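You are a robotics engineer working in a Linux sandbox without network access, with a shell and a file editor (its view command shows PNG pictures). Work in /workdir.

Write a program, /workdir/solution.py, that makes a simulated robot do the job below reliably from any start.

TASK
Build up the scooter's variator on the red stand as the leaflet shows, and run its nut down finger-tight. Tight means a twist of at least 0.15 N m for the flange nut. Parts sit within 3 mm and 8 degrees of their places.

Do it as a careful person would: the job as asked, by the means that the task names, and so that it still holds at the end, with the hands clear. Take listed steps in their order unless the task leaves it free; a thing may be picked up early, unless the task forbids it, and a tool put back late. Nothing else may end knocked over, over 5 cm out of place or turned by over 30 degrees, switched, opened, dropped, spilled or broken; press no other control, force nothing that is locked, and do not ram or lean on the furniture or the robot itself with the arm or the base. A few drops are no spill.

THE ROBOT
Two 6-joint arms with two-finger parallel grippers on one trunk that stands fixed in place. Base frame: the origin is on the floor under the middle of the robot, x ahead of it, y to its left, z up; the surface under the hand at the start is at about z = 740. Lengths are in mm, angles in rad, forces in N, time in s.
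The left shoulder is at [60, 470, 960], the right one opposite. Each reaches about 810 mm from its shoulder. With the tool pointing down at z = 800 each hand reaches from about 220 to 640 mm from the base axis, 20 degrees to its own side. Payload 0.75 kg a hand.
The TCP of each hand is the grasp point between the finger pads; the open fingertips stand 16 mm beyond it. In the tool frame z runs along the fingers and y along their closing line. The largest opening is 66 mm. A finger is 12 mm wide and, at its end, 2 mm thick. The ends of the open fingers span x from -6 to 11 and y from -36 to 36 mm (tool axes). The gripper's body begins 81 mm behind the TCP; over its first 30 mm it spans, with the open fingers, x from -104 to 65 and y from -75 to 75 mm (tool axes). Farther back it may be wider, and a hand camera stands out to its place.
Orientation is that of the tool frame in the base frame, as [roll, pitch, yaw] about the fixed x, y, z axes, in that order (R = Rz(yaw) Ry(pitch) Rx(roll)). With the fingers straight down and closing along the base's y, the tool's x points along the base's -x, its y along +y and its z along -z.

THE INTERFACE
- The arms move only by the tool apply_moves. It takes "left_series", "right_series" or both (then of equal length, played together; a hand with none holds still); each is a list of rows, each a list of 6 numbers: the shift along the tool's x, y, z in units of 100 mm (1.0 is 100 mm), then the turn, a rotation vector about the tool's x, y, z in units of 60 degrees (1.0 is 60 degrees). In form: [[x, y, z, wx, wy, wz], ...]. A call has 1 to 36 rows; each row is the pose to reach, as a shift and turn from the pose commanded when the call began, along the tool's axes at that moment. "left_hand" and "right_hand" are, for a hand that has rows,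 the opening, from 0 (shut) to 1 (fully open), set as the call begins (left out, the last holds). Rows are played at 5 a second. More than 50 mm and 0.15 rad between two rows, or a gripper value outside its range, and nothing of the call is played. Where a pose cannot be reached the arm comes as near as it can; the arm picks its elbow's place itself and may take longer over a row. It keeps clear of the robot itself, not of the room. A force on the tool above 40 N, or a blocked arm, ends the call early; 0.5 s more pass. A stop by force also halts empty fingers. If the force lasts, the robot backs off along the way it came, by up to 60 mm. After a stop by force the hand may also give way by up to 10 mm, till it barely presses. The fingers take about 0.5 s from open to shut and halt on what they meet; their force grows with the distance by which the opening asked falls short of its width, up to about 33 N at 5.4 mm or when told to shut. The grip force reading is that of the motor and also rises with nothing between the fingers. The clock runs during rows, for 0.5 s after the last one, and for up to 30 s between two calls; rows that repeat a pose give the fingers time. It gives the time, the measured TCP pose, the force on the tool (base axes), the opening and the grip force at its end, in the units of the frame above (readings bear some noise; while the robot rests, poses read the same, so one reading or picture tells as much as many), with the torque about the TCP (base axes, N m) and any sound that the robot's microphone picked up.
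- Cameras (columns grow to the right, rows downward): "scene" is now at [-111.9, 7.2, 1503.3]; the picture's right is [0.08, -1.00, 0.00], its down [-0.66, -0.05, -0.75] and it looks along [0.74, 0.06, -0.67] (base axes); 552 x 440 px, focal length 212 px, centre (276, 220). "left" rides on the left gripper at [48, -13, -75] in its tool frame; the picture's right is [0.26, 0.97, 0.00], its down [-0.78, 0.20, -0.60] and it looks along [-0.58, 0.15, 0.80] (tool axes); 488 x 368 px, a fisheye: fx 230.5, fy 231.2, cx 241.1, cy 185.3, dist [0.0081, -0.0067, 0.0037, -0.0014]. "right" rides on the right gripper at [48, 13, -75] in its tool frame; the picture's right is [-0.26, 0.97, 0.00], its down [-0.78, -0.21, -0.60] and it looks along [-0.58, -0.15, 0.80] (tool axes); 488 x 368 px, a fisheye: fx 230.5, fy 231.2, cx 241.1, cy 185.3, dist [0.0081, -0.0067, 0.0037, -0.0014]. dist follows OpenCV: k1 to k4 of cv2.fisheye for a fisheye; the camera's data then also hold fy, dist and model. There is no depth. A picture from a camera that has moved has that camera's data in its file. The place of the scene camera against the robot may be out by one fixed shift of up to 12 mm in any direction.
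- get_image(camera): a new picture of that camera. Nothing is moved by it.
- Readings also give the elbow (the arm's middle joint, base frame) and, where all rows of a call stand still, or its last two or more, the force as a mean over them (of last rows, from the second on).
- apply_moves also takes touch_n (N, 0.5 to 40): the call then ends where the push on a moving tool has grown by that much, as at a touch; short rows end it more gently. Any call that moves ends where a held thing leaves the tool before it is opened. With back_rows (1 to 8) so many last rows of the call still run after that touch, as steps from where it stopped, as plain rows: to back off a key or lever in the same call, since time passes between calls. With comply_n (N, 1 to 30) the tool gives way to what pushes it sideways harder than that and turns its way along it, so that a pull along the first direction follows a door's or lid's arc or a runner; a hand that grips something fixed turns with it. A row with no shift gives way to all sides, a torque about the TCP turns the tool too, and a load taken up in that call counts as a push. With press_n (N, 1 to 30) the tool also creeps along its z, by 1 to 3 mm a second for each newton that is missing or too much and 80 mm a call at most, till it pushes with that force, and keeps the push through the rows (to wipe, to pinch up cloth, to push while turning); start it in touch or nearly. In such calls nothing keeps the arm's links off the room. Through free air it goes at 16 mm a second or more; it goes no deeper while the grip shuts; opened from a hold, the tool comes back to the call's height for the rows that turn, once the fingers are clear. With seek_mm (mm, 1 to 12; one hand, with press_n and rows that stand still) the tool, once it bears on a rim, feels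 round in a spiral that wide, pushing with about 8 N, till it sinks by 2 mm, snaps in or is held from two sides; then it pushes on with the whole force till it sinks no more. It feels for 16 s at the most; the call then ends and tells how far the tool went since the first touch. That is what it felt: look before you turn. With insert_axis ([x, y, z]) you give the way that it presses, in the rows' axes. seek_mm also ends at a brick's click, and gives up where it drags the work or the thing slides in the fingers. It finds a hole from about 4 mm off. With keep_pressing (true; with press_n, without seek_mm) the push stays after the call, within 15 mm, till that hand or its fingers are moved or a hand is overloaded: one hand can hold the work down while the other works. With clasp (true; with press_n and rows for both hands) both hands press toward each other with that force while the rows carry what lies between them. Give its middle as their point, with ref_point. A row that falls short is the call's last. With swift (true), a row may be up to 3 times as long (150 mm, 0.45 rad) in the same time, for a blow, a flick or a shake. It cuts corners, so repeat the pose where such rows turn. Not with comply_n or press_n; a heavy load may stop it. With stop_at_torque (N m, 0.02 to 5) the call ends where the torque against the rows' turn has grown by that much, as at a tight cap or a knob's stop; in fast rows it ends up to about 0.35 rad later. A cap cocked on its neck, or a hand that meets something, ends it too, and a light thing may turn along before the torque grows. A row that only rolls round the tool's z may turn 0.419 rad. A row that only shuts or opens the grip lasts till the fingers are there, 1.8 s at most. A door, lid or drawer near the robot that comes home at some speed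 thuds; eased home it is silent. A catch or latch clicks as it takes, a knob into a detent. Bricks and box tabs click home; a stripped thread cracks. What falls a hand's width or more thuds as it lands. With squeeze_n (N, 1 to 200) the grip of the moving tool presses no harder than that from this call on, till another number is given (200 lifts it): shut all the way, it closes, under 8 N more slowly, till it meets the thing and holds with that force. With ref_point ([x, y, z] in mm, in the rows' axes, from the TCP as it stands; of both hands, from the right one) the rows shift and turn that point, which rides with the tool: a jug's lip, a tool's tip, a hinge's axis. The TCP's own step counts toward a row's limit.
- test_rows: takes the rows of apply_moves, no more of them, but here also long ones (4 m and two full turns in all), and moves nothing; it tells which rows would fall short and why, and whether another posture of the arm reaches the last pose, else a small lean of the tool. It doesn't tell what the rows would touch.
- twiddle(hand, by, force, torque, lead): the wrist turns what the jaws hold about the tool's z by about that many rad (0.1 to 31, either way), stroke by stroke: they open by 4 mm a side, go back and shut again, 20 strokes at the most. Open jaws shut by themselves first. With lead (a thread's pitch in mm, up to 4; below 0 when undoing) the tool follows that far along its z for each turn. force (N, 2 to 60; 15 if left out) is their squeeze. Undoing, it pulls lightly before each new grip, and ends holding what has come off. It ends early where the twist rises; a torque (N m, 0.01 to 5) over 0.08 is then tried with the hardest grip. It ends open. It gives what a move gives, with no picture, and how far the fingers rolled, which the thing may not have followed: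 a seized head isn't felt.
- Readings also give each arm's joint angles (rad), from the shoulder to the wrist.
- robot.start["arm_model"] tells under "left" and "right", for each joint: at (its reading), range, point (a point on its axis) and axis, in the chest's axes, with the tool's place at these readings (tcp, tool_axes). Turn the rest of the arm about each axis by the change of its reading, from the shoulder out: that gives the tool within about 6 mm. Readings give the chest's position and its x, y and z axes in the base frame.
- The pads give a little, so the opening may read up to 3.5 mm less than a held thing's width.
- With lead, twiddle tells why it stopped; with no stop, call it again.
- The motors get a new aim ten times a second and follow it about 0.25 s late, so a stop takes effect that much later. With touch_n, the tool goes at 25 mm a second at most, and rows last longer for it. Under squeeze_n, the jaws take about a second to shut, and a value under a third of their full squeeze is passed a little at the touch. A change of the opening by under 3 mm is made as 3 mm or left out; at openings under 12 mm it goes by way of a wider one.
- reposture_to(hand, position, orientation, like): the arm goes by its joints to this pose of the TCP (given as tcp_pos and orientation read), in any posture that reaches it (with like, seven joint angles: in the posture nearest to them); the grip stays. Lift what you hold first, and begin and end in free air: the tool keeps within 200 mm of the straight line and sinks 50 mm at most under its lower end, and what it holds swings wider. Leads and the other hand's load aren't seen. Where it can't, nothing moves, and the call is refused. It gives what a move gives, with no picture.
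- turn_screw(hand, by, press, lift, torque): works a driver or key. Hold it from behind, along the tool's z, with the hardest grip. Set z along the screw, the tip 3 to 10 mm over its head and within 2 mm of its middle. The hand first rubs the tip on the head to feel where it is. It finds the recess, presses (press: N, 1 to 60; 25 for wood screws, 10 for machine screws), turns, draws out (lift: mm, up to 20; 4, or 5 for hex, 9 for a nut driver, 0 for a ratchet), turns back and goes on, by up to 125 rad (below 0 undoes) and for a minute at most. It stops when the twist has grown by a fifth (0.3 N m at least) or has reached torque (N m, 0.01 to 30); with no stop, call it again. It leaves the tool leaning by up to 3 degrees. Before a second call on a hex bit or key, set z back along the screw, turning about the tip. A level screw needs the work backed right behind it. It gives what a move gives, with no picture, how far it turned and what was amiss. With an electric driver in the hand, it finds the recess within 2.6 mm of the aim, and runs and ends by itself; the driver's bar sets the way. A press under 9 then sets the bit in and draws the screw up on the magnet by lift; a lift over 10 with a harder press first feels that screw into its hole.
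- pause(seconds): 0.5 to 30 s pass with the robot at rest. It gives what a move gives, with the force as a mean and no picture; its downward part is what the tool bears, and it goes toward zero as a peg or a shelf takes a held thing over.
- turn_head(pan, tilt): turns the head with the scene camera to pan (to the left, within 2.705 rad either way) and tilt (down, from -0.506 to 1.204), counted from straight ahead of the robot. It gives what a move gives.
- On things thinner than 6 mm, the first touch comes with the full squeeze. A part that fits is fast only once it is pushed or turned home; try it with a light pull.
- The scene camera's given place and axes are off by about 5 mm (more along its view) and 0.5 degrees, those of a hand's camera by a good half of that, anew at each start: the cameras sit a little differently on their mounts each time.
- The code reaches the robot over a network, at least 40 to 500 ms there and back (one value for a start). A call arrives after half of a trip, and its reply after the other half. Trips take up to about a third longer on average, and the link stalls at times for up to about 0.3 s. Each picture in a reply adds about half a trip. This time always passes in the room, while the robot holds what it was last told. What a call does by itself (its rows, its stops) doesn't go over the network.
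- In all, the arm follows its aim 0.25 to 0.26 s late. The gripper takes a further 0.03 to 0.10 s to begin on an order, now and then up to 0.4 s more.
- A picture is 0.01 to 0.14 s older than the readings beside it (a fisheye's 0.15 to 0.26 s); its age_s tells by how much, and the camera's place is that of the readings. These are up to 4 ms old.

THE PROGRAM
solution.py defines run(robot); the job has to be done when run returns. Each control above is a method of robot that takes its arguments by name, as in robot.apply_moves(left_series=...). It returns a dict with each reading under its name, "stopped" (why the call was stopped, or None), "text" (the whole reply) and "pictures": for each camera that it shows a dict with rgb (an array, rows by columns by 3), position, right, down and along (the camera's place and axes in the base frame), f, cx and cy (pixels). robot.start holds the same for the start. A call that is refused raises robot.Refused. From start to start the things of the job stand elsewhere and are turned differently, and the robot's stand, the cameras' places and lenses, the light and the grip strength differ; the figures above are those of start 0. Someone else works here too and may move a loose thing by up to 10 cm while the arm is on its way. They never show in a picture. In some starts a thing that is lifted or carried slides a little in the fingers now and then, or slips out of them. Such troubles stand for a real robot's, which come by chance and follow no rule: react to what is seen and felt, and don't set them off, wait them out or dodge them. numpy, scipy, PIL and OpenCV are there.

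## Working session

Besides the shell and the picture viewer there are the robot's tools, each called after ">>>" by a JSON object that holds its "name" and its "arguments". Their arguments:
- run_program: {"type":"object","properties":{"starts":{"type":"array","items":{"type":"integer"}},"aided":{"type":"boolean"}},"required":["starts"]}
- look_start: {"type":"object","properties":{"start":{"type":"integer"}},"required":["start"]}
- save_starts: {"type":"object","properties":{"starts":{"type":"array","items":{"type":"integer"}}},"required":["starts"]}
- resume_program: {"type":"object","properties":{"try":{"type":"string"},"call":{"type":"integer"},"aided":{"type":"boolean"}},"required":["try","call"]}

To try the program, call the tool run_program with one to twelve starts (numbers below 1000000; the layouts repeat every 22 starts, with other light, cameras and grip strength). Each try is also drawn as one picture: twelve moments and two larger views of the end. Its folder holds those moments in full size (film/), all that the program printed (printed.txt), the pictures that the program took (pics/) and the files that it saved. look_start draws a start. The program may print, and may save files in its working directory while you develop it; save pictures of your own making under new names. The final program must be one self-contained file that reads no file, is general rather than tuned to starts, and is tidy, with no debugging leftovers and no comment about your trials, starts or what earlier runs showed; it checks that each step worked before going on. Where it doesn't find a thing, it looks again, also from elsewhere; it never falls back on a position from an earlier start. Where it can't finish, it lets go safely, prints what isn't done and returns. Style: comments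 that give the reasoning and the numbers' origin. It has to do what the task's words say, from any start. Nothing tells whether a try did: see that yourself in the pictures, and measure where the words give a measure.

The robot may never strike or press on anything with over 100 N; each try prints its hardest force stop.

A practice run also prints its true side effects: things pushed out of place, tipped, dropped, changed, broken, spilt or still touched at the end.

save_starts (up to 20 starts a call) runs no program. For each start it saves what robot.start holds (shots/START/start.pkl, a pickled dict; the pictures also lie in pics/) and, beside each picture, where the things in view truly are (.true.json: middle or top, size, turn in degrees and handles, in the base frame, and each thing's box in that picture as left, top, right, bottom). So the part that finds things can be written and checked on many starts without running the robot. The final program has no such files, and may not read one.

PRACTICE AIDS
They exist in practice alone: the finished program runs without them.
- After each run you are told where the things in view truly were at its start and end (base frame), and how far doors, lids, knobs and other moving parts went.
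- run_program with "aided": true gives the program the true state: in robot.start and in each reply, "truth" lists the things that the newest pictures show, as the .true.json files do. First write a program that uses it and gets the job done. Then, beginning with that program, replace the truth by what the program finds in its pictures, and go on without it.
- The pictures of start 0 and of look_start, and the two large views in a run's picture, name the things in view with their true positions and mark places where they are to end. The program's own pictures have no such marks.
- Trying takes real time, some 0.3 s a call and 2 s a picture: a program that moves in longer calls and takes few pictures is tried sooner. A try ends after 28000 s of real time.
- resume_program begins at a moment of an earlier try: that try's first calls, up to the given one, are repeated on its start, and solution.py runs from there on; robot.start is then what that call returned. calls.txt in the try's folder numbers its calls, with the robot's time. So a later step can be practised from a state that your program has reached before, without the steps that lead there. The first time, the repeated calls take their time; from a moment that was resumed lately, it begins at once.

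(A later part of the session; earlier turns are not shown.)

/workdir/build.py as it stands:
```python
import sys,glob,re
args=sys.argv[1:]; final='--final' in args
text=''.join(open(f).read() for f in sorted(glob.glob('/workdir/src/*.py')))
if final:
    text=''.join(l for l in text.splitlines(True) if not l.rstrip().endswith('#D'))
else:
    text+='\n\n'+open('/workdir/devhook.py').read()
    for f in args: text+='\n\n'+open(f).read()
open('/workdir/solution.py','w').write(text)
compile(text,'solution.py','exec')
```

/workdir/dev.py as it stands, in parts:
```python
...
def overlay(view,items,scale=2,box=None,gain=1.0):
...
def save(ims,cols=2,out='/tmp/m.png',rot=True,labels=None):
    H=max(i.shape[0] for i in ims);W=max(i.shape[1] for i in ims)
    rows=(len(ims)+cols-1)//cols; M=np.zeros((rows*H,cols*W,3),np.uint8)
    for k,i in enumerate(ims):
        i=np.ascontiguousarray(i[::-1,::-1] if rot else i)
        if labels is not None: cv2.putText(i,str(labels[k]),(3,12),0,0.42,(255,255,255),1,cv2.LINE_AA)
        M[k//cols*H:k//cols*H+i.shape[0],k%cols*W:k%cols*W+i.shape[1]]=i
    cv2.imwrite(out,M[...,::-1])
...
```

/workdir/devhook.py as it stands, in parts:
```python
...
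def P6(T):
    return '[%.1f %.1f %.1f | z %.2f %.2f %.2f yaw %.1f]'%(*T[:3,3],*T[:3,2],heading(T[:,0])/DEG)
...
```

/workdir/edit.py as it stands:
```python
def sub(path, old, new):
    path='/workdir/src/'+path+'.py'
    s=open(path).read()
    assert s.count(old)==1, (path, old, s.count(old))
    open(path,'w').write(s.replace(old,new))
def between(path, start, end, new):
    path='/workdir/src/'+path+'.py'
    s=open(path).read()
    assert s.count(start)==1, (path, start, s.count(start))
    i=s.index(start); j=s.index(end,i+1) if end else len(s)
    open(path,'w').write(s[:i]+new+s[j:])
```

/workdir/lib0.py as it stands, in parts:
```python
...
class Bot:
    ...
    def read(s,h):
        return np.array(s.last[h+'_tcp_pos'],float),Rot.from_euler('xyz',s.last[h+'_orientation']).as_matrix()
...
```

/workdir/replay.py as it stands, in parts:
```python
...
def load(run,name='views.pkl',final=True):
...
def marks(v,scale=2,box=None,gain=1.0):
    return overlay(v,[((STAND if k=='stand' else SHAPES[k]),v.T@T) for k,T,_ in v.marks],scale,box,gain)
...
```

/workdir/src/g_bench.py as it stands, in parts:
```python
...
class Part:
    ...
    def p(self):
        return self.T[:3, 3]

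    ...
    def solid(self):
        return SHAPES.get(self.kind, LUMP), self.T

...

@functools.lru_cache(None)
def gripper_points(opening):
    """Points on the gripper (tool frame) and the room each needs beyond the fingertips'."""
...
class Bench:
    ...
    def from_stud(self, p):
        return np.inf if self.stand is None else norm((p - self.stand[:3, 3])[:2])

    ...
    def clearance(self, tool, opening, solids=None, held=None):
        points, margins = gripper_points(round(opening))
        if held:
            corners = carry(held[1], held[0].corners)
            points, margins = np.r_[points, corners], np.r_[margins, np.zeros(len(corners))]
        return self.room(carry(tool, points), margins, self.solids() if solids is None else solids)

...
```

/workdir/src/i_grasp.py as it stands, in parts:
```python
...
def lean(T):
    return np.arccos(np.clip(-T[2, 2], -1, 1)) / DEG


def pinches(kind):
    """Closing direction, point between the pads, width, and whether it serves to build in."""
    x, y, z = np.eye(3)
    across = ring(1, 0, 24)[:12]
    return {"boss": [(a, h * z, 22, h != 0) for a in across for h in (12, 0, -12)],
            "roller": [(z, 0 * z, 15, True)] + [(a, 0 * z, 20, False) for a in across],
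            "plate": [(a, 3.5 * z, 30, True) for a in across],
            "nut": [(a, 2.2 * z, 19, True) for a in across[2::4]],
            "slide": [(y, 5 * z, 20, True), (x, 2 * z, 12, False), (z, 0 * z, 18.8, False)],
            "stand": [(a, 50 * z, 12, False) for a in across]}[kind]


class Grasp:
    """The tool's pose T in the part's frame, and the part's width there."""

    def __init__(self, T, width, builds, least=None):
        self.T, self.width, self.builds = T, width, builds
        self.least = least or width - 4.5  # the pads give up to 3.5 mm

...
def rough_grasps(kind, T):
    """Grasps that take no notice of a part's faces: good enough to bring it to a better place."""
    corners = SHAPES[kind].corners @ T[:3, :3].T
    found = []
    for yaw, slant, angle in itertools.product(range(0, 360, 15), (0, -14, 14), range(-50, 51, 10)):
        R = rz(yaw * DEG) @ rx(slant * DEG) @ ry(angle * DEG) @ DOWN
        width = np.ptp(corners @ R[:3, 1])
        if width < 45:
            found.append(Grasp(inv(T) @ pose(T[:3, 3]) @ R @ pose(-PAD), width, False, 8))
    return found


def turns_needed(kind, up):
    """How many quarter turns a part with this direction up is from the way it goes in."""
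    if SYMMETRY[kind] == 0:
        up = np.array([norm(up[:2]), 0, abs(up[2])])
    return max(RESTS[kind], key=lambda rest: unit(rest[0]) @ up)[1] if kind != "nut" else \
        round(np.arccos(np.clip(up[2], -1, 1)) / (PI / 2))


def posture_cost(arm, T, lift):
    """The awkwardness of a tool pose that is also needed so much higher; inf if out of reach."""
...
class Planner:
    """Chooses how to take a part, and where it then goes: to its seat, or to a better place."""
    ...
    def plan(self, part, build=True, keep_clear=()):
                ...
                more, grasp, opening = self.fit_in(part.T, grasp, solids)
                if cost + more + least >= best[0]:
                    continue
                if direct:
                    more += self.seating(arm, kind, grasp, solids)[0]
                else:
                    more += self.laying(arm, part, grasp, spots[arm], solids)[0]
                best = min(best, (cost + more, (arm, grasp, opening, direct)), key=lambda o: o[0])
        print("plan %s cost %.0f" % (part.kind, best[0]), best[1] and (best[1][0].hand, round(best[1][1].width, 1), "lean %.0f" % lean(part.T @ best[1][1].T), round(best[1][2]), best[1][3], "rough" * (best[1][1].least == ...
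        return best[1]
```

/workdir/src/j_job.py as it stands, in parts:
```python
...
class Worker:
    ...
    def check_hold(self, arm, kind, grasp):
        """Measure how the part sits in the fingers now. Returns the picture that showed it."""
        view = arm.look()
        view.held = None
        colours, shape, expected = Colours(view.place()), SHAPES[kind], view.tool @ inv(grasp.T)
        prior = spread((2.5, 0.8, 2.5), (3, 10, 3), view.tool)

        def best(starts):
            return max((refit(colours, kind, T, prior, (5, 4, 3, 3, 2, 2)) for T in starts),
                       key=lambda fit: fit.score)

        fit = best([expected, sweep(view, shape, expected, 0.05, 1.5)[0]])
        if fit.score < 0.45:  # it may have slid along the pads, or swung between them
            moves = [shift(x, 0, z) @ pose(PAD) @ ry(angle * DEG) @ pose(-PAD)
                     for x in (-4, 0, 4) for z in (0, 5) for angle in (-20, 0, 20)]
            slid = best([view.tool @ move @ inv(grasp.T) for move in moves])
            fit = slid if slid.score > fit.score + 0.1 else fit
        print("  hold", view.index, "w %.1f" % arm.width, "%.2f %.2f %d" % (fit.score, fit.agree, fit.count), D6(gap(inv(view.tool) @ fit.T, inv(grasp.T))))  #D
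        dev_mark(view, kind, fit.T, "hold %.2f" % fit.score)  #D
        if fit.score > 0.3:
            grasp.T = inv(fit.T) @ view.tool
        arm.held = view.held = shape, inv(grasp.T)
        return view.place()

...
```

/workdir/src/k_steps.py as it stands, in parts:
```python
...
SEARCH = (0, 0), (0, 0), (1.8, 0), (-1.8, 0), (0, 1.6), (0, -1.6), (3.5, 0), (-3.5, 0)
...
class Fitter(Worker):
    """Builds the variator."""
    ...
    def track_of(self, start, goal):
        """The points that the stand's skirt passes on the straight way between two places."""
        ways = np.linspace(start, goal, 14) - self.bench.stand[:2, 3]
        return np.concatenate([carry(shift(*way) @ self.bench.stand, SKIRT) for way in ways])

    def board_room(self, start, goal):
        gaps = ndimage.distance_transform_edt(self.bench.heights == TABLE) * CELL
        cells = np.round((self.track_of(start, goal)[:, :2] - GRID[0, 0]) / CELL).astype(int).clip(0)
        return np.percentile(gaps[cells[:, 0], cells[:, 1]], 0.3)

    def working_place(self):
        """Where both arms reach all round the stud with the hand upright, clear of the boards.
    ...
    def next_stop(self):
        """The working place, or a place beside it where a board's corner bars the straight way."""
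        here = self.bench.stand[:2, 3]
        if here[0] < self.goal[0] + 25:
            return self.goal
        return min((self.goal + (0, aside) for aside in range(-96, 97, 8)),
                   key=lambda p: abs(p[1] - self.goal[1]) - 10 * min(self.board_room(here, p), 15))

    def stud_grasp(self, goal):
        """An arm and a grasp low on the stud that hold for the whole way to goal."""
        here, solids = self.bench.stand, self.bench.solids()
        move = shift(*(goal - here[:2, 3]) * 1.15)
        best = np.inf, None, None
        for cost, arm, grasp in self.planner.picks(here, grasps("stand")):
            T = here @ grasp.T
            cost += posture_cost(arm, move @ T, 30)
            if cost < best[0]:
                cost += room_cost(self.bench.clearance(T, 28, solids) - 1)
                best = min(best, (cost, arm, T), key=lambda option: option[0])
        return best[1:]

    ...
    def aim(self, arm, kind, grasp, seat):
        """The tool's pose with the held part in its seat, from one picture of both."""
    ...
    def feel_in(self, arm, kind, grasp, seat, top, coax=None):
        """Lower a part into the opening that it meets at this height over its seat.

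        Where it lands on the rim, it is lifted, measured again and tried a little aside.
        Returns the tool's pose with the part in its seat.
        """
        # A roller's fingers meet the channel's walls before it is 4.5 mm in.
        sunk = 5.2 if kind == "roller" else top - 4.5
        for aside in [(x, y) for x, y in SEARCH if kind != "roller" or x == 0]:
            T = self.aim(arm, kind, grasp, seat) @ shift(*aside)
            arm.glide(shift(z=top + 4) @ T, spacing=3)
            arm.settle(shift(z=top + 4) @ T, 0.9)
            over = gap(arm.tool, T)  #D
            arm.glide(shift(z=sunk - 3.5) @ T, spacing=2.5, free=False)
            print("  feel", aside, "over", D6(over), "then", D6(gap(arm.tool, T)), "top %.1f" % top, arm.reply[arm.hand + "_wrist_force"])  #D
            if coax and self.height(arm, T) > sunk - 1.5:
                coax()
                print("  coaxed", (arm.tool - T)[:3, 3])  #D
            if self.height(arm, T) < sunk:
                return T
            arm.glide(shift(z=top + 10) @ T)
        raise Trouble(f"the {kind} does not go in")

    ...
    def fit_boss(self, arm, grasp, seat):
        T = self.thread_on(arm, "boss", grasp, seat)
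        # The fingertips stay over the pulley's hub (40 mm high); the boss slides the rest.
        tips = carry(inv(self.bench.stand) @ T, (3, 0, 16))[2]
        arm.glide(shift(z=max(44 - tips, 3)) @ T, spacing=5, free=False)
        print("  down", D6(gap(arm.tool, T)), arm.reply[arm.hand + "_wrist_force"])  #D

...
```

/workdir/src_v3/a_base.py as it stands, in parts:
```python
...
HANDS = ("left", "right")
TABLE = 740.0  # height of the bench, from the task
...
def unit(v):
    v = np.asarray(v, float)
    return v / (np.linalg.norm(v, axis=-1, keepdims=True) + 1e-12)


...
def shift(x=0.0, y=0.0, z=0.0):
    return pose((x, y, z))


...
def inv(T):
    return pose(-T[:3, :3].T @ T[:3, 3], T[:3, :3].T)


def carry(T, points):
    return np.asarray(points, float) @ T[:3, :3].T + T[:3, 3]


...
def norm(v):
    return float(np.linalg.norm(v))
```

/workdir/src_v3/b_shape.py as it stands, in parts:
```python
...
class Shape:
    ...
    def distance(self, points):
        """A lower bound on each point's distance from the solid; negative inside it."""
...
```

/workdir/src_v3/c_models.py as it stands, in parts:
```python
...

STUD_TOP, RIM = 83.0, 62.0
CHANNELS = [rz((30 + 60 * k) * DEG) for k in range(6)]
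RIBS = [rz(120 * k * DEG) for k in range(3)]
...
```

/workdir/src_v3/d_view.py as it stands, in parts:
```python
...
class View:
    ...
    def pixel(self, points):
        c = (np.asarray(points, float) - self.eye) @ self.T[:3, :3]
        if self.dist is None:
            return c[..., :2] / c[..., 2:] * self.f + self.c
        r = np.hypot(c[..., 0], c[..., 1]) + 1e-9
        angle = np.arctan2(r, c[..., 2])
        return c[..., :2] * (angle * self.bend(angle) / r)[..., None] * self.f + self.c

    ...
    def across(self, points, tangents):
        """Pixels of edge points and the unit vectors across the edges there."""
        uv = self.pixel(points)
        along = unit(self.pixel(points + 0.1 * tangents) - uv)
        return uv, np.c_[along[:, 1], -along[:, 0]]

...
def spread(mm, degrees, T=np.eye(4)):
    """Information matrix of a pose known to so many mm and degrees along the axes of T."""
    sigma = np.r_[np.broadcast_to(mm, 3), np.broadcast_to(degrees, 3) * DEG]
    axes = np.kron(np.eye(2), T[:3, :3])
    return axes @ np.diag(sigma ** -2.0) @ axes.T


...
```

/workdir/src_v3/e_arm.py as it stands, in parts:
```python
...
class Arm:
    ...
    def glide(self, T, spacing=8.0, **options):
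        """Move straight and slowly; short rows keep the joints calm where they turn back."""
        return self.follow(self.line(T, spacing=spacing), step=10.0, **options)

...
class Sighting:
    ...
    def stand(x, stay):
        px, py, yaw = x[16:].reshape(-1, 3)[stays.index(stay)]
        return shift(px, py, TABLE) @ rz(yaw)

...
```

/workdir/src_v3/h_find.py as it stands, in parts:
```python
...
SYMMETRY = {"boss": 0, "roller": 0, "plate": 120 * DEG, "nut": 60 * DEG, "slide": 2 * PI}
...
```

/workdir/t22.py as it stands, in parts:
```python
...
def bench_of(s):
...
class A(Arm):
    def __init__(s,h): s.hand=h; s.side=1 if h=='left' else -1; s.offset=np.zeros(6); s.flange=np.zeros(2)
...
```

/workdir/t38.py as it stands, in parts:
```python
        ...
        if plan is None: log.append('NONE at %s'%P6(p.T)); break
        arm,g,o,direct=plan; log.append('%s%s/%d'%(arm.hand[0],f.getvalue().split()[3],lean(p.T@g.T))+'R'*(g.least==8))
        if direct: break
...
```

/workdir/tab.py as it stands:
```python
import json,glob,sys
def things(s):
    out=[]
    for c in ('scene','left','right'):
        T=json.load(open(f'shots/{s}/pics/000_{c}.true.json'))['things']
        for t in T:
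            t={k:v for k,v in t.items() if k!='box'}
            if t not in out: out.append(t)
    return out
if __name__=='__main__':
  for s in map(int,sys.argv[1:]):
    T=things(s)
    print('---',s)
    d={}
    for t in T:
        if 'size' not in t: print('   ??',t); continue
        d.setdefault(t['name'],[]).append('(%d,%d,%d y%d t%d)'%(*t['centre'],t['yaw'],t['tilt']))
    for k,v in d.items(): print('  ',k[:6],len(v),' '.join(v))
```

```bash
cd /workdir; wc -l /tmp/mc1.txt; grep -c "NONE\|LOOP" /tmp/mc1.txt; grep "NONE\|LOOP" /tmp/mc1.txt | cut -c1-200; cat > brief.py <<'EOF'
import sys,re
# the lines of a run that tell of anything out of the ordinary
for run in sys.argv[1:]:
    L=open('/workdir/runs/%s/printed.txt'%run).read().splitlines(); print('=====',run,len(L))
    plans=[]
    for i,l in enumerate(L):
        s=l.strip(); show=False
        if s.startswith('plan'):
            m=s.split(); plans.append(m[1][0]+m[3]+('R' if 'rough' in s else '')); continue
        if s.startswith('stand in'):
            m=s.split(); show=float(m[4])<0.68 and i>25 or (i>45 and max(abs(float(x.strip('()'))) for x in m[6:8])>4)
        elif s.startswith('pre-grasp'): m=s.split(); show=float(m[2])<0.4 or max(abs(float(x.strip('()'))) for x in m[3:6])>3.5
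        elif s.startswith('hold'): m=s.split(); show=float(m[4])<0.3 or max(abs(float(x.strip('()'))) for x in m[7:10])>4.5 or max(abs(float(x.strip('()'))) for x in m[11:14])>8
        elif s.startswith('feel'): show=not s.startswith('feel (0, 0)')
        elif s.startswith('seat'): m=s.split(); show=float(m[2])<0.45 or max(abs(float(x.strip('()'))) for x in m[-7:-4])>2.5
        elif s.startswith('examine'): show=float(re.search(r"'(\d\.\d+)'",s).group(1))<0.4
        elif s.startswith('calibrated'): show=float(s.split('rms')[1].split()[0])>1.6
        elif s.startswith('drag behind'): show=max(abs(float(x)) for x in re.search(r'\[(.*?)\]',s).group(1).split())>11
        elif s.startswith('arrived'): show=max(abs(float(x.strip('()'))) for x in s.split()[1:4])>16
        elif re.match(r'(at grasp|press|laid|down|coaxed|nut \d|stroke|CHECKPOINT|left fingers|right fingers|discover|marks|leaflet|plate \[|boss \[|\[\()',s): show=False
        elif 'torque grew' in s: show=False
        else: show=True
        if show: print(i,s[:170])
    print('plans',' '.join(plans))
EOF
python3 brief.py 024_start123 024_start111 024_start118
```

```text
400 /tmp/mc1.txt
25
20 slide (0, 1, 0) [641.2 8.2 750.0 | z -0.80 -0.60 0.00 yaw -53.1] front 692 NONE at [641.2 8.2 750.0 | z -0.80 -0.60 0.00 yaw -53.1] 0s
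3 nut (0, 0, -1) [615.3 -373.8 746.5 | z 0.00 0.00 -1.00 yaw 125.8] front 709 r272/0 r268/0 r268/0 r268/0 r268/0 r268/0 LOOP 3s
12 nut (0, 0, -1) [413.0 -249.4 746.5 | z 0.00 -0.00 -1.00 yaw 13.9] front 695 r268/0 r268/0 r268/0 r268/0 r268/0 r268/0 LOOP 5s
21 nut (0, 0, -1) [615.9 -161.2 755.5 | z 0.00 -0.00 -1.00 yaw 60.0] front 716 r290/20 r268/0 r268/0 r268/0 r268/0 r268/0 LOOP 3s
8 nut (0, 0, -1) [532.9 -24.6 746.5 | z 0.00 0.00 -1.00 yaw 146.9] front 717 r298/30 r268/0 r268/0 r268/0 r268/0 r268/0 LOOP 2s
13 nut (0, 0, -1) [474.8 393.1 755.5 | z 0.00 -0.00 -1.00 yaw 87.7] front 715 l268/0 l268/0 l268/0 l268/0 l268/0 l268/0 LOOP 3s
10 nut (0, 0, -1) [615.2 -362.9 746.5 | z -0.00 -0.00 -1.00 yaw -49.4] front 704 r274/0 r268/0 r268/0 r268/0 r268/0 r268/0 LOOP 3s
15 nut (0, 0, -1) [562.5 -368.4 746.5 | z -0.00 0.00 -1.00 yaw -106.0] front 694 r269/0 r268/0 r268/0 r268/0 r268/0 r268/0 LOOP 7s
14 boss (1, 0, 0) [666.2 -73.3 751.0 | z -0.04 1.00 0.00 yaw -87.8] front 711 NONE at [666.2 -73.3 751.0 | z -0.04 1.00 0.00 yaw -177.8] 0s
18 roller (1, 0, 0) [685.2 17.1 750.0 | z 0.40 -0.91 0.00 yaw 113.8] front 719 NONE at [685.2 17.1 750.0 | z 0.40 -0.91 0.00 yaw 23.8] 0s
1 nut (0, 0, -1) [484.1 246.4 755.5 | z 0.00 0.00 -1.00 yaw 173.1] front 700 l268/0 l268/0 l268/0 l268/0 l268/0 l268/0 LOOP 4s
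10 nut (0, 0, -1) [675.9 144.0 746.5 | z -0.00 -0.00 -1.00 yaw -0.3] front 720 l358/39R l268/0 l268/0 l268/0 l268/0 l268/0 LOOP 3s
7 roller (1, 0, 0) [660.9 27.7 750.0 | z 0.02 -1.00 0.00 yaw 91.3] front 704 NONE at [660.9 27.7 750.0 | z 0.02 -1.00 0.00 yaw 1.3] 0s
16 nut (0, 0, -1) [527.9 424.5 746.5 | z 0.00 0.00 -1.00 yaw 120.1] front 717 l268/0 l268/0 l268/0 l268/0 l268/0 l268/0 LOOP 4s
14 nut (0, 0, -1) [543.9 247.0 755.5 | z 0.00 0.00 -1.00 yaw 118.7] front 691 l270/0 l268/0 l268/0 l268/0 l268/0 l268/0 LOOP 4s
8 nut (0, 0, -1) [541.5 -127.8 755.5 | z 0.00 0.00 -1.00 yaw 145.4] front 692 r280/5 r268/0 r268/0 r268/0 r268/0 r268/0 LOOP 5s
14 slide (1, 0, 0) [653.2 14.0 746.0 | z 0.78 0.62 0.00 yaw -141.4] front 694 NONE at [653.2 14.0 746.0 | z 0.78 0.62 0.00 yaw -141.4] 0s
13 slide (0, 0, -1) [635.6 -14.3 749.5 | z 0.00 0.00 -1.00 yaw 169.5] front 690 NONE at [635.6 -14.3 749.5 | z 0.00 0.00 -1.00 yaw 169.5] 0s
2 slide (0, -1, 0) [672.2 -34.5 750.0 | z 0.50 -0.87 0.00 yaw -150.2] front 710 NONE at [672.2 -34.5 750.0 | z 0.50 -0.87 0.00 yaw -150.2] 0s
2 nut (0, 0, -1) [679.6 -9.8 746.5 | z -0.00 0.00 -1.00 yaw -96.2] front 694 NONE at [679.6 -9.8 746.5 | z -0.00 0.00 -1.00 yaw -96.2] 0s
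10 roller (1, 0, 0) [658.9 12.8 750.0 | z 1.00 0.03 0.00 yaw -178.1] front 694 NONE at [658.9 12.8 750.0 | z 1.00 0.03 0.00 yaw 91.9] 0s
1 nut (0, 0, -1) [551.5 401.1 746.5 | z 0.00 -0.00 -1.00 yaw 80.5] front 698 l268/0 l268/0 l268/0 l268/0 l268/0 l268/0 LOOP 4s
15 slide (0, 0, 1) [664.2 38.3 749.3 | z -0.00 0.00 1.00 yaw -153.5] front 707 NONE at [664.2 38.3 749.3 | z -0.00 0.00 1.00 yaw -153.5] 0s
14 roller (1, 0, 0) [672.5 -19.5 750.0 | z 0.44 -0.90 0.00 yaw 116.4] front 719 NONE at [672.5 -19.5 750.0 | z 0.44 -0.90 0.00 yaw 26.4] 0s
10 nut (0, 0, -1) [574.6 -384.9 746.5 | z -0.00 0.00 -1.00 yaw -137.0] front 704 r268/0 r268/0 r268/0 r268/0 r268/0 r268/0 LOOP 3s
===== 024_start123 317
50 goal [335.  18.] [335.  58.] blocking []
51 drag left [335.  58.] lean 10
55 left arm stopped: stopped in row 9 (left hand): the held thing left the tool; the commanded pose is now the measured one
56 drag behind [22.7 14.6  0. ] [-1.6, 1.7, 0.1] (-107.5 -19.4 -4.9 | 0.6 0.3 -0.1)
57 stand in 37 left 0.80 887 (41.1 10.3 -0.4 | 0.5 -0.2 5.0)
59 goal [335.  18.] [335.  66.] blocking []
60 drag left [335.  66.] lean 0
64 stand in 39 left 0.87 842 (11.5 -17.0 -0.5 | 0.4 0.0 2.5)
66 goal [335.  18.] [335.  50.] blocking []
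67 drag left [335.  50.] lean 0
73 goal [335.  18.] [335.  18.] blocking []
74 drag left [335.  18.] lean 0
77 left arm stopped: stopped in row 8 (left hand): the held thing left the tool; the commanded pose is now the measured one
78 drag behind [ 1.6 13.  -0. ] [0.2, 0.5, -0.9] (-10.1 -44.6 1.8 | -0.0 -1.2 0.4)
79 stand in 43 left 0.88 659 (-3.2 21.8 -0.9 | 0.2 0.0 -2.5)
316 the variator is built and its nut is tight
plans b1 r95 r14 r13 r14 r18 r18 r41 p9 s3 s8 s255R s100 s8 n3
===== 024_start111 304
24 calibrated [ 0.2 -0.2 -0.1 -1.4  0.8  1.5 -0.7  1.5  0.2  0.1  0.1 -0.5  0.2 -1.9 -1.2  1.4] rms 4.28 6
34 stand in 27 right 0.00 0 (-16.3 -14.3 -4.3 | -2.7 2.2 1.2)
44 goal [335.  18.] [335.  34.] blocking []
45 drag left [335.  34.] lean 15
303 the variator is built and its nut is tight
plans b104 b1 r117 r10 r10 r13 r13 r88 r14 r81 r31 p6 s3 s175 s104 s6 s6 n5
===== 024_start118 337
13 calibrated [-0.1 -0.  -0.1 -0.6 -0.1  0.5 -1.4  0.3 -0.1 -0.3 -0.2  0.4 -0.3  2.3  0.8 -0.5] rms 2.26 6
30 goal [335.  18.] [335.  18.] blocking [(None, array([494., 122., 748.]))]
36 hold 21 w 19.0 0.17 0.26 78 (-3.6 -1.7 -1.4 | -0.4 -3.2 1.9)
37 hold 22 w 19.0 0.12 0.17 96 (-3.5 -0.3 -2.4 | -1.0 -3.2 1.5)
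40 goal [335.  18.] [335.  18.] blocking []
41 drag left [335.  18.] lean 30
46 left arm stopped: stopped in row 7 (left hand): the held thing left the tool; the commanded pose is now the measured one
47 drag behind [12.5 18.2 -0. ] [-0.6, -0.3, 0.4] (-97.0 -27.1 4.9 | -0.3 -0.2 0.3)
48 stand in 24 left 0.43 905 (44.5 23.3 -1.4 | 2.1 -6.5 9.5)
51 goal [335.  18.] [335.  18.] blocking []
52 drag left [335.  18.] lean 25
58 left arm stopped: stopped in row 7 (left hand): the held thing left the tool; the commanded pose is now the measured one
59 drag behind [19.4 15.9 -0. ] [-1.6, 1.4, 0.0] (-173.4 -33.6 6.2 | -0.6 -0.0 0.1)
60 stand in 26 left 0.81 881 (37.7 8.9 -0.8 | 0.4 0.1 10.0)
62 goal [335.  18.] [335.  18.] blocking []
63 drag left [335.  18.] lean 5
111 feel (0, 1.6) over (0.1 0.7 10.9 | 0.1 0.1 0.0) then (0.7 1.9 7.7 | 0.3 -0.3 -0.1) top 7.0 [-2.2, -4.7, 8.2]
114 feel (0, -1.6) over (-0.2 -1.8 9.3 | -0.3 0.2 0.1) then (0.6 2.1 5.5 | 0.3 -0.2 -0.4) top 7.0 [-9.5, -16.4, 8.3]
115 the roller does not go in
269 examine 130 [('slide', '0.33', '[541.3 379.6 755.3 | z -0.65 0.07 -0.76 yaw 87.8]'), ('slide', '0.29', '[537.7 383.8 752.4 | z 0.03 0.78 0.62 yaw 24.8]')]
270 examine 131 [('slide', '0.36', '[538.6 383.7 751.1 | z 0.70 -0.18 0.69 yaw 104.4]'), ('slide', '0.31', '[540.1 379.9 754.7 | z -0.77 0.02 -0.64 yaw -86.9]')]
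336 the variator is built and its nut is tight
plans s174R b6 r13 r19 r12 r24 r21 r17 r29 p92 p2 s4 s93 s5 s85 s9 n2
```

```bash
cd /workdir; sed -n 95,150p runs/024_start118/printed.txt | cut -c1-190; cat t33.py; python3 t33.py 024_start118 | head -60
```

```text
  stand in 41 right 0.85 793 (0.5 -0.7 -1.2 | -0.3 -0.1 -0.0)
  seat roller 0.72 0.86 168 [29.5 16.7 41.2 | z -0.46 0.89 0.01 yaw -152.8] (-0.3 0.2 -0.3 | -0.3 -2.8 -0.0)
CHECKPOINT roller1 call 165 cpu 33
  examine 42 [('nut', '0.73', '[542.4 -287.4 757.3 | z -0.01 -0.01 1.00 yaw 24.6]'), ('nut', '0.52', '[543.2 -287.5 755.5 | z -0.01 0.01 1.00 yaw -5.7]')]
  examine 43 [('roller', '0.68', '[590.0 -243.5 759.2 | z -0.28 -0.96 0.05 yaw 83.0]'), ('roller', '0.39', '[590.0 -243.2 758.7 | z -0.99 0.16 -0.01 yaw 116.7]')]
plan roller cost 19 ('right', 15, 'lean 15', 27, True, '')
  pre-grasp 44 0.66 (-0.1 -1.1 0.4 | 0.1 -0.0 1.9)
  at grasp (0.6 -0.3 1.1 | -0.2 0.2 0.0)
  hold 45 w 14.0 0.66 0.73 64 (-0.0 -0.7 -1.0 | -2.5 0.1 -3.0)
  hold 46 w 14.0 0.65 0.70 67 (0.5 0.4 -1.2 | -2.1 -2.6 -0.3)
  stand in 46 right 0.77 479 (0.6 -0.0 -0.6 | -0.3 -0.2 -0.1)
  feel (0, 0) over (0.2 0.9 9.7 | -0.1 0.2 -0.2) then (1.7 2.5 5.3 | 0.5 -0.4 -0.0) top 7.0 [4.4, 5.9, 11.6]
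  hold 47 w 14.0 0.72 0.75 64 (0.3 0.5 -0.7 | -1.1 -1.1 -2.4)
  stand in 47 right 0.73 422 (-0.2 0.2 -0.7 | -0.3 -0.2 -0.2)
  feel (0, 0) over (-0.0 -0.9 11.2 | -0.3 0.1 0.1) then (0.8 1.8 5.9 | 0.3 -0.3 0.2) top 7.0 [-0.3, -1.7, 7.1]
  hold 48 w 14.0 0.71 0.75 65 (0.2 0.1 -0.3 | -0.0 -0.4 -0.4)
  stand in 48 right 0.73 430 (0.1 0.0 -0.5 | -0.3 -0.1 -0.0)
  feel (0, 1.6) over (0.1 0.7 10.9 | 0.1 0.1 0.0) then (0.7 1.9 7.7 | 0.3 -0.3 -0.1) top 7.0 [-2.2, -4.7, 8.2]
  hold 49 w 14.0 0.71 0.75 63 (-0.3 -0.0 0.5 | -0.3 0.6 0.2)
  stand in 49 right 0.75 449 (-0.0 -0.0 -0.4 | -0.3 -0.1 0.0)
  feel (0, -1.6) over (-0.2 -1.8 9.3 | -0.3 0.2 0.1) then (0.6 2.1 5.5 | 0.3 -0.2 -0.4) top 7.0 [-9.5, -16.4, 8.3]
the roller does not go in
  stand in 50 right 0.90 676 (-0.6 -0.9 -0.9 | -0.8 -0.0 0.0)
calibrated [ 0.4 -0.1 -0.1 -0.7  0.4  1.5  0.  -0.8  0.1 -0.2 -0.2  0.5 -0.9  3.7 -0.2 -1.1] rms 0.76 15
   arrived (5.3 1.2 4.1 | 0.7 -0.9 -0.5)
  hold 51 w 14.0 0.69 0.77 61 (-0.0 -0.2 0.6 | 0.4 6.9 1.9)
   press 2 (0.6 -0.4 -0.4 | 0.0 -0.2 0.1) [-0.7, 1.1, 6.2]
  laid [338.3 -269.6 751.0 | z 0.78 -0.62 0.00 yaw 51.7] foot 741.1 lean 10
   arrived (0.8 -3.2 5.5 | -0.2 0.2 0.0)
   arrived (-2.7 1.1 -7.9 | 0.5 0.9 -0.2)
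   arrived (6.7 -1.4 4.0 | 0.3 -0.5 -0.3)
   arrived (0.8 -0.4 -7.2 | -0.6 1.0 -0.3)
[('plate', [659.0, -131.0, 760.0]), ('yellow', [608.0, 177.0, 757.0]), ('yellow', [659.0, 175.0, 757.0]), ('yellow', [646.0, 360.0, 757.0]), ('yellow', [627.0, -266.0, 757.0]), ('green', [44
   arrived (6.9 6.4 2.8 | 0.5 -0.6 0.0)
  examine 66 [('roller', '0.71', '[341.5 -269.3 751.3 | z 0.74 -0.68 0.02 yaw 47.3]'), ('roller', '0.33', '[341.1 -268.9 750.5 | z -0.77 -0.63 0.02 yaw 20.1]')]
plan roller cost 12 ('right', 15, 'lean 1', 27, True, '')
   arrived (4.7 3.8 4.1 | 0.3 -0.7 0.6)
  pre-grasp 67 0.77 (0.1 -0.3 0.3 | -1.3 -1.4 -0.4)
  at grasp (-1.4 1.5 -1.0 | -0.0 -0.2 -0.1)
  hold 68 w 14.2 0.68 0.76 59 (-0.8 -0.1 1.2 | -2.1 6.1 -0.2)
  hold 69 w 14.0 0.75 0.83 60 (0.5 0.5 -1.0 | -2.4 -0.1 -0.5)
  stand in 69 right 0.81 508 (0.8 0.6 -0.7 | -0.3 -0.1 -0.1)
  feel (0, 0) over (-0.5 -0.1 11.2 | -0.4 -0.2 0.1) then (0.8 -1.1 2.5 | -0.3 0.0 0.1) top 7.0 [-0.9, -1.2, 7.0]
  stand in 70 right 0.90 519 (-0.1 0.9 -0.8 | -0.2 -0.1 -0.1)
  stand in 71 right 0.86 766 (0.2 -0.1 -0.6 | -0.4 -0.0 0.1)
  seat roller 0.72 0.82 154 [0.4 35.3 41.2 | z -1.00 -0.00 0.03 yaw -89.9] (-1.6 0.2 -0.4 | -1.5 0.1 -0.0)
CHECKPOINT roller2 call 264 cpu 40
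  examine 72 [('roller', '0.59', '[608.0 174.9 758.0 | z 0.16 -0.99 0.04 yaw 102.0]'), ('roller', '0.41', '[607.2 175.8 759.3 | z -0.98 -0.21 -0.00 yaw -97.0]')]
   arrived (-3.3 1.2 -11.9 | 0.5 1.0 -0.2)
  examine 73 [('roller', '0.61', '[607.7 175.2 759.0 | z 0.17 -0.98 0.08 yaw 102.1]'), ('roller', '0.33', '[607.1 175.8 759.5 | z -0.97 -0.22 -0.01 yaw -108.9]')]
plan roller cost 24 ('left', 15, 'lean 16', 27, True, '')
   arrived (-1.8 -0.0 -6.3 | 0.1 0.5 0.3)
  pre-grasp 74 0.61 (0.2 -0.9 -0.1 | 0.3 0.0 -1.5)
  at grasp (-0.8 0.1 0.9 | 0.1 -0.1 -0.3)
  hold 75 w 14.0 0.65 0.70 62 (-1.1 0.1 0.8 | 2.1 -0.3 2.5)
  hold 76 w 13.9 0.73 0.75 63 (0.6 0.4 -1.1 | 0.1 -0.1 0.2)
exec(open('/workdir/replay.py').read())
NAME={'boss':'steel boss','plate':'ramp plate','roller':'roller weight','slide':'slide piece','nut':'flange nut'}
for run in sys.argv[1:]:
  arms,V=load(run)
  for v in V:
    m={k:T for k,T,l in v.marks if l.startswith('hold') or k=='stand'}
    if len(m)==2:
        k=[k for k in m if k!='stand'][0]
        S=v.T0@m['stand']; P=v.T0@m[k]
        st=[t for t in v.truth if t['name']=='variator pulley'][0]
        c=np.array(st['centre'],float)-[0,0,41]
        ts=[np.array(t['centre'],float) for t in v.truth if t['name']==NAME[k]]
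        if not ts: continue
        t=min(ts,key=lambda t:norm(t-P[:3,3]))
        e=(P[:3,3]-S[:3,3])-(t-c)
        print(v.index,v.arm.hand,k,'q',v.read,'true rel',t-c,'err tool',e@v.tool[:3,:3],'stand err',S[:3,3]-c,'part err',P[:3,3]-t)
33 left boss q [-1.02  0.74  1.07  0.01  1.34 -0.11] true rel [ -1.   2. 111.] err tool [-0.17  0.43  0.21] stand err [ 0.57  0.9  -0.98] part err [ 1.02  1.02 -1.19]
39 right roller q [ 1.08  0.79  1.16 -0.04  1.25  0.17] true rel [-28. -26.  72.] err tool [-0.5   0.03 -0.34] stand err [ 2.12 -0.61 -0.87] part err [ 2.42 -0.2  -0.55]
46 right roller q [ 1.01  0.77  1.2  -0.04  1.16 -0.93] true rel [  7. -36.  71.] err tool [-0.38 -0.83 -0.21] stand err [ 2.58 -0.61 -0.63] part err [ 3.24  0.01 -0.39]
47 right roller q [ 1.04  0.81  1.2  -0.11  1.14 -0.87] true rel [  8. -37.  52.] err tool [-0.01 -0.43 -0.61] stand err [ 2.1  -0.43 -0.7 ] part err [ 2.44 -0.27 -0.06]
48 right roller q [ 1.05  0.81  1.19 -0.14  1.15 -0.8 ] true rel [  9. -35.  53.] err tool [ 0.18  0.46 -0.76] stand err [ 2.26 -0.5  -0.46] part err [ 1.78 -0.76  0.26]
49 right roller q [ 1.05  0.81  1.19 -0.15  1.15 -0.78] true rel [  9. -34.  57.] err tool [ 0.04  0.55 -0.95] stand err [ 2.18 -0.54 -0.39] part err [ 1.55 -0.67  0.51]
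69 right roller q [ 0.97  0.73  1.28  0.07  1.07 -1.07] true rel [  9. -36.  69.] err tool [-0.2  -0.47 -1.26] stand err [ 2.25 -0.63 -0.67] part err [ 2.62 -0.41  0.62]
76 left roller q [-1.03  0.68  1.35  0.06  1.1   0.08] true rel [-12.  30.  75.] err tool [-0.88  0.55  0.39] stand err [ 1.5   1.17 -0.89] part err [ 2.38  0.6  -1.26]
82 right roller q [ 1.12  0.85  1.04 -0.07  1.27  1.23] true rel [-35.   7.  73.] err tool [-0.56 -0.08  1.28] stand err [ 1.31 -0.43 -0.39] part err [ 1.92 -0.63 -1.64]
88 left roller q [-0.96  0.77  1.18 -0.    1.22 -1.9 ] true rel [19. 24. 73.] err tool [-1.87  0.07  0.73] stand err [ 1.16 -0.37 -1.03] part err [ 2.19  1.18 -1.76]
94 left roller q [-0.97  0.86  1.   -0.01  1.25  2.29] true rel [36. -7. 76.] err tool [-0.55 -0.23  1.51] stand err [ 2.11  0.59 -0.79] part err [ 1.59  0.83 -2.31]
108 right plate q [ 1.05  0.87  0.93 -0.01  1.38 -0.96] true rel [-4. -1. 90.] err tool [ 0.99 -0.5   0.38] stand err [ 1.99 -0.2   0.09] part err [ 2.81 -0.94 -0.29]
109 right plate q [ 1.05  0.87  0.98 -0.01  1.29 -0.96] true rel [-1.  0. 72.] err tool [ 0.76 -0.74 -0.02] stand err [ 2.04 -0.32 -0.39] part err [ 3.01 -0.76 -0.37]
115 left slide q [-0.97  0.68  1.33  0.04  1.16  0.72] true rel [ 9. 50. 76.] err tool [-0.33 -0.05 -0.63] stand err [ 1.85  1.27 -0.69] part err [ 1.75  0.93 -0.07]
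127 left slide q [-1.13  0.75  1.2   0.04  1.2  -1.51] true rel [-49. -18.  78.] err tool [-0.82 -0.13  1.2 ] stand err [ 1.55  0.5  -0.89] part err [ 2.38  0.68 -2.08]
140 left slide q [-1.    0.88  0.95  0.02  1.21 -0.34] true rel [ 38. -28.  76.] err tool [-1.54  0.15  1.44] stand err [ 0.7   0.94 -1.12] part err [ 2.08 -0.02 -2.41]
149 right nut q [ 1.05  0.87  0.92 -0.02  1.39 -0.43] true rel [-1.  1. 96.] err tool [-1.21  0.44 -1.55] stand err [ 1.73 -1.22 -1.07] part err [1.48 0.07 0.47]
```

```bash
cd /workdir; cat > t36.py <<'EOF'
exec(open('/workdir/replay.py').read())
arms,V=load('024_start118')
ims=[];lab=[]
for i in (46,47,48,49):
    v=V[i]; m=[x for x in v.marks if x[0]=='roller'][0]
    c=v.pixel((v.T@m[1])[:3,3])
    ims.append(overlay(v,[],3,(c,75),1.3)); lab.append(i)
    st=[x for x in v.marks if x[0]=='stand'][0][1]
    print(i,'tool in stand',P6(inv(v.T@st)@v.tool),'roller in tool',P6(inv(v.tool)@v.T@m[1]), 'roller in stand',P6(inv(st)@m[1]))
for i in (46,47,48,49):
    v=V[i]; m=[x for x in v.marks if x[0]=='roller'][0]
    c=v.pixel((v.T@m[1])[:3,3])
    ims.append(marks(v,3,(c,75),1.3)); lab.append(i)
save(ims,cols=4,labels=lab)
EOF
python3 t36.py
```

```text
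46 tool in stand [6.1 33.3 78.8 | z -0.03 -0.00 -1.00 yaw 87.1] roller in tool [2.9 -0.3 7.7 | z -0.06 -1.00 0.08 yaw 175.5] roller in stand [5.7 36.2 71.0 | z -1.00 -0.01 -0.04 yaw -88.9]
47 tool in stand [5.6 34.1 59.3 | z -0.07 0.06 -1.00 yaw 86.8] roller in tool [3.2 0.2 7.0 | z -0.10 -0.99 0.10 yaw 173.0] roller in stand [5.5 37.7 52.4 | z -1.00 -0.05 -0.03 yaw -86.9]
48 tool in stand [4.7 32.4 60.0 | z -0.08 0.08 -0.99 yaw 84.1] roller in tool [3.4 0.3 6.7 | z -0.11 -0.99 0.10 yaw 172.5] roller in stand [4.8 36.3 53.5 | z -1.00 -0.01 -0.01 yaw -89.3]
49 tool in stand [4.6 31.6 64.6 | z -0.09 0.08 -0.99 yaw 83.4] roller in tool [3.1 0.3 7.2 | z -0.11 -0.99 0.10 yaw 172.7] roller in stand [4.6 35.2 57.7 | z -1.00 0.01 -0.01 yaw -90.4]
```

View /tmp/m.png

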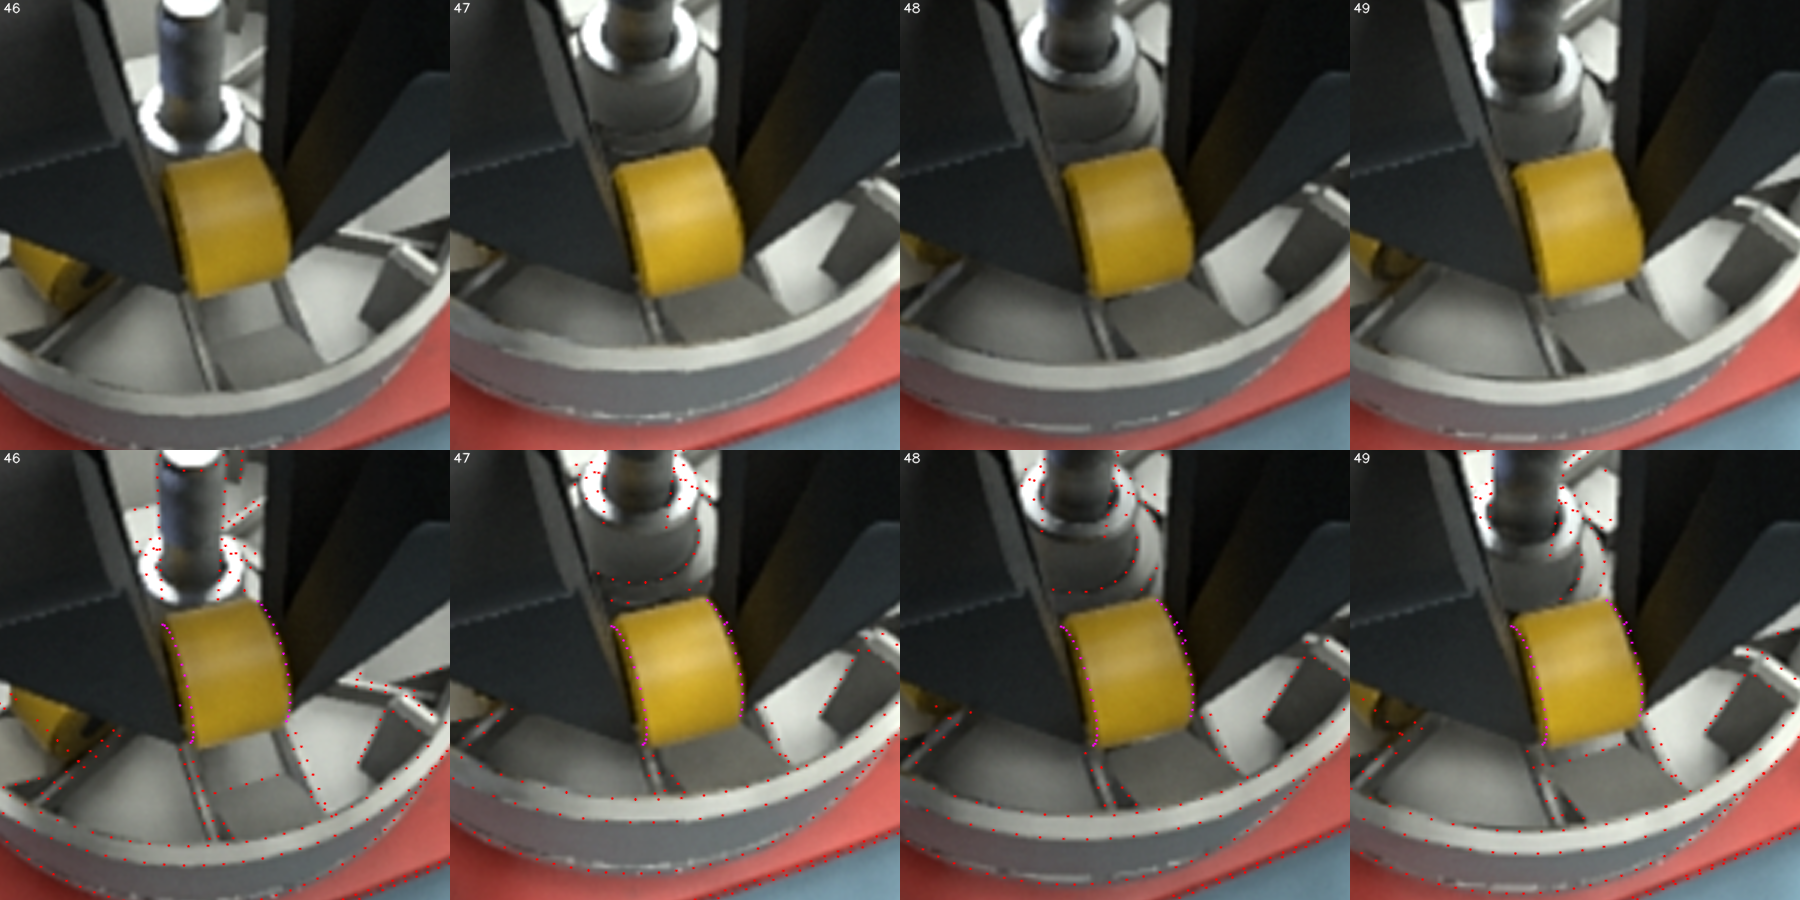

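```bash
cd /workdir; cat > /tmp/e1.py <<'EOF'
exec(open('/workdir/edit.py').read())
sub('j_job','''        prior = spread((2.5, 0.8, 2.5), (3, 10, 3), view.tool)
''','''        # Faces that lie flat on the pads leave a part free only to slide and to swing between them.
        prior = spread((2.5, 0.8, 2.5), 10 if grasp.rough else (0.8, 10, 0.8), view.tool)
''')
between('i_grasp','    def __init__(self, T, width, builds, least=None):','@functools.lru_cache(None)\ndef grasps','''    def __init__(self, T, width, builds, rough=False):
        self.T, self.width, self.builds, self.rough = T, width, builds, rough

    def holds(self, opening):
        """Whether fingers that halted at this opening have the part; the pads give up to 3.5 mm."""
        return (8 if self.rough else self.width - 4.5) < opening < self.width + 2.5

    def moved(self, T):
        return Grasp(self.T @ T, self.width, self.builds, self.rough)


''')
sub('i_grasp','width, False, 8))','width, False, True))')
sub('i_grasp','(best[1][1].least == 8)','best[1][1].rough')
sub('i_grasp','''            "nut": [(a, 2.2 * z, 19, True) for a in across[2::4]],
''','''            "nut": [(a, 2.2 * z, 19, True) for a in across[2::4]]
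            + [(a, 2.2 * z, 21.8, False) for a in across[::4]],
''')
sub('i_grasp','''        if SYMMETRY[kind] == 0:
            side = np.cross''','''        if kind in ("boss", "roller", "nut"):  # these lie on any side
            side = np.cross''')
sub('k_steps','''            cost += posture_cost(arm, move @ T, 30)
''','''            # Pulled across the pads the round stud creeps out, so a pad's face should push it.
            cost += posture_cost(arm, move @ T, 30) + 60 * norm(np.cross(T[:3, 1], unit(move[:3, 3])))
''')
between('k_steps','''        # A roller's fingers meet the channel's walls before it is 4.5 mm in.''','''            arm.glide(shift(z=top + 4) @ T, spacing=3)''','''        for aside in [(x, y) for x, y in SEARCH if kind != "roller" or x == 0]:
            T = self.aim(arm, kind, grasp, seat) @ shift(*aside)
            sunk = top - 4.5
            if kind == "roller":  # the fingertips, too thick for the channel, stop on its walls
                sunk = max(5.2, TABLE + WALLS - carry(T, TIPS)[:, 2].min() + 2)
''')
sub('k_steps','''        tips = carry(inv(self.bench.stand) @ T, (3, 0, 16))[2]
''','''        tips = carry(T, TIPS)[:, 2].mean() - TABLE
''')
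sub('c_models','STUD_TOP, RIM = 83.0, 62.0\n','STUD_TOP, RIM, WALLS = 83.0, 62.0, 38.1  # heights of the stud and the channels, the rim\'s radius\nTIPS = np.array([(-1.2, 0, 15.7), (8.5, 0, 15.7)])  # the ends of a fingertip (tool frame)\n')
EOF
python3 /tmp/e1.py && python3 build.py && sed -i 's/g.least==8/g.rough/' t22.py t38.py && cat > t39.py <<'EOF'
import sys,io,contextlib
exec(open('/workdir/t22.py').read().split("if __name__")[0])
for s in range(22):
    w=Fitter.__new__(Fitter); w.bench=b=bench_of(s); w.arms=[A(h) for h in HANDS]; w.planner=P=Planner(b,w.arms)
    w.goal=goal=w.working_place(); out=[]
    for _ in range(3):
        if b.from_stud(np.r_[goal,0])<11: break
        stop=w.next_stop(); tr=w.track_of(b.stand[:2,3],stop)
        b.parts=[p for p in b.parts if p.solid[0].distance(carry(inv(p.T),tr)).min()>10]
        arm,T=w.stud_grasp(stop); way=unit(np.r_[stop-b.stand[:2,3],0])
        out.append('%s -> %s room %.0f %s lean %.0f off %.0f clear %.1f'%(b.stand[:2,3],stop,w.board_room(b.stand[:2,3],stop),arm.hand,lean(T),np.degrees(np.arccos(min(1,abs(way@T[:3,1])))),b.clearance(T,28)))
        b.stand=shift(*(stop-b.stand[:2,3]))@b.stand
    print(s,' | '.join(out))
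EOF
python3 t39.py
```

```text
0 [459.  47.] -> [335.  18.] room 24 left lean 10 off 5 clear 4.4
1 [532.  47.] -> [335.  26.] room 18 left lean 25 off 9 clear 3.4
2 [502. -59.] -> [335. -30.] room 15 right lean 15 off 1 clear 4.0 | [335. -30.] -> [335.  18.] room 39 right lean 5 off 4 clear 4.8
3 [495.  29.] -> [335.  18.] room 27 left lean 20 off 5 clear 3.7
4 [585.  30.] -> [335.  34.] room 15 left lean 50 off 8 clear 3.1 | [335.  34.] -> [335.  18.] room 68 left lean 0 off 7 clear 5.3
5 [578.  51.] -> [335.  18.] room 24 left lean 45 off 6 clear 3.7
6 [465.  43.] -> [335.  18.] room 36 left lean 10 off 6 clear 4.4
7 [470. -85.] -> [335.   2.] room 15 right lean 5 off 5 clear 4.8 | [335.   2.] -> [335.  18.] room 24 left lean 0 off 7 clear 5.3
8 [588.  45.] -> [335.  18.] room 39 left lean 50 off 3 clear 2.8
9 [534.  74.] -> [335.  50.] room 18 left lean 20 off 4 clear 3.7 | [335.  50.] -> [335.  18.] room 27 left lean 0 off 3 clear 5.3
10 [491.   7.] -> [335.  18.] room 27 right lean 25 off 4 clear 3.4
11 [560. -17.] -> [335.  18.] room 18 right lean 50 off 2 clear 3.1
12 [564. -68.] -> [335.  -4.] room 15 right lean 25 off 7 clear 3.4 | [335.  -4.] -> [335.  12.] room 15 right lean 0 off 7 clear 5.3
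13 [538.  78.] -> [335.  58.] room 18 left lean 20 off 5 clear 3.7 | [335.  58.] -> [335.  18.] room 33 left lean 0 off 4 clear 5.3
14 [563.  30.] -> [335.  18.] room 18 left lean 45 off 3 clear 3.6
15 [534. -12.] -> [335.  18.] room 26 right lean 30 off 1 clear 3.2
16 [505.  -2.] -> [335.  18.] room 27 right lean 25 off 7 clear 3.4
17 [530. 109.] -> [335.  50.] room 18 left lean 10 off 7 clear 4.4 | [335.  50.] -> [335.  18.] room 41 left lean 0 off 6 clear 5.3
18 [591.  33.] -> [335.  26.] room 15 left lean 50 off 9 clear 3.1
19 [475. -76.] -> [335.  -6.] room 16 right lean 5 off 7 clear 4.8 | [335.  -6.] -> [335.  18.] room 27 left lean 0 off 4 clear 5.3
20 [586.  15.] -> [335.  18.] room 15 left lean 45 off 22 clear 2.8
21 [476.  44.] -> [335.  18.] room 36 left lean 15 off 6 clear 4.0
```

```bash
cd /workdir; cat > /tmp/e1.py <<'EOF'
exec(open('/workdir/edit.py').read())
sub('k_steps','''            cost += posture_cost(arm, move @ T, 30) + 60 * norm(np.cross(T[:3, 1], unit(move[:3, 3])))
''','''            across = norm(np.cross(T[:3, 1], unit(move[:3, 3])))
            cost += posture_cost(arm, move @ T, 30) + 100 * across ** 2
''')
EOF
python3 /tmp/e1.py && python3 build.py && python3 t39.py | cut -c1-70 | sed -n '5p;9p;12p;19p;21p'; nohup python3 t38.py 2 400 > /tmp/mc2.txt 2>&1 &
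```

```text
4 [585.  30.] -> [335.  34.] room 15 left lean 50 off 8 clear 3.1 | [3
8 [588.  45.] -> [335.  18.] room 39 left lean 50 off 3 clear 2.8
11 [560. -17.] -> [335.  18.] room 18 right lean 50 off 2 clear 3.1
18 [591.  33.] -> [335.  26.] room 15 left lean 50 off 9 clear 3.1
20 [586.  15.] -> [335.  18.] room 15 left lean 45 off 22 clear 2.8
```

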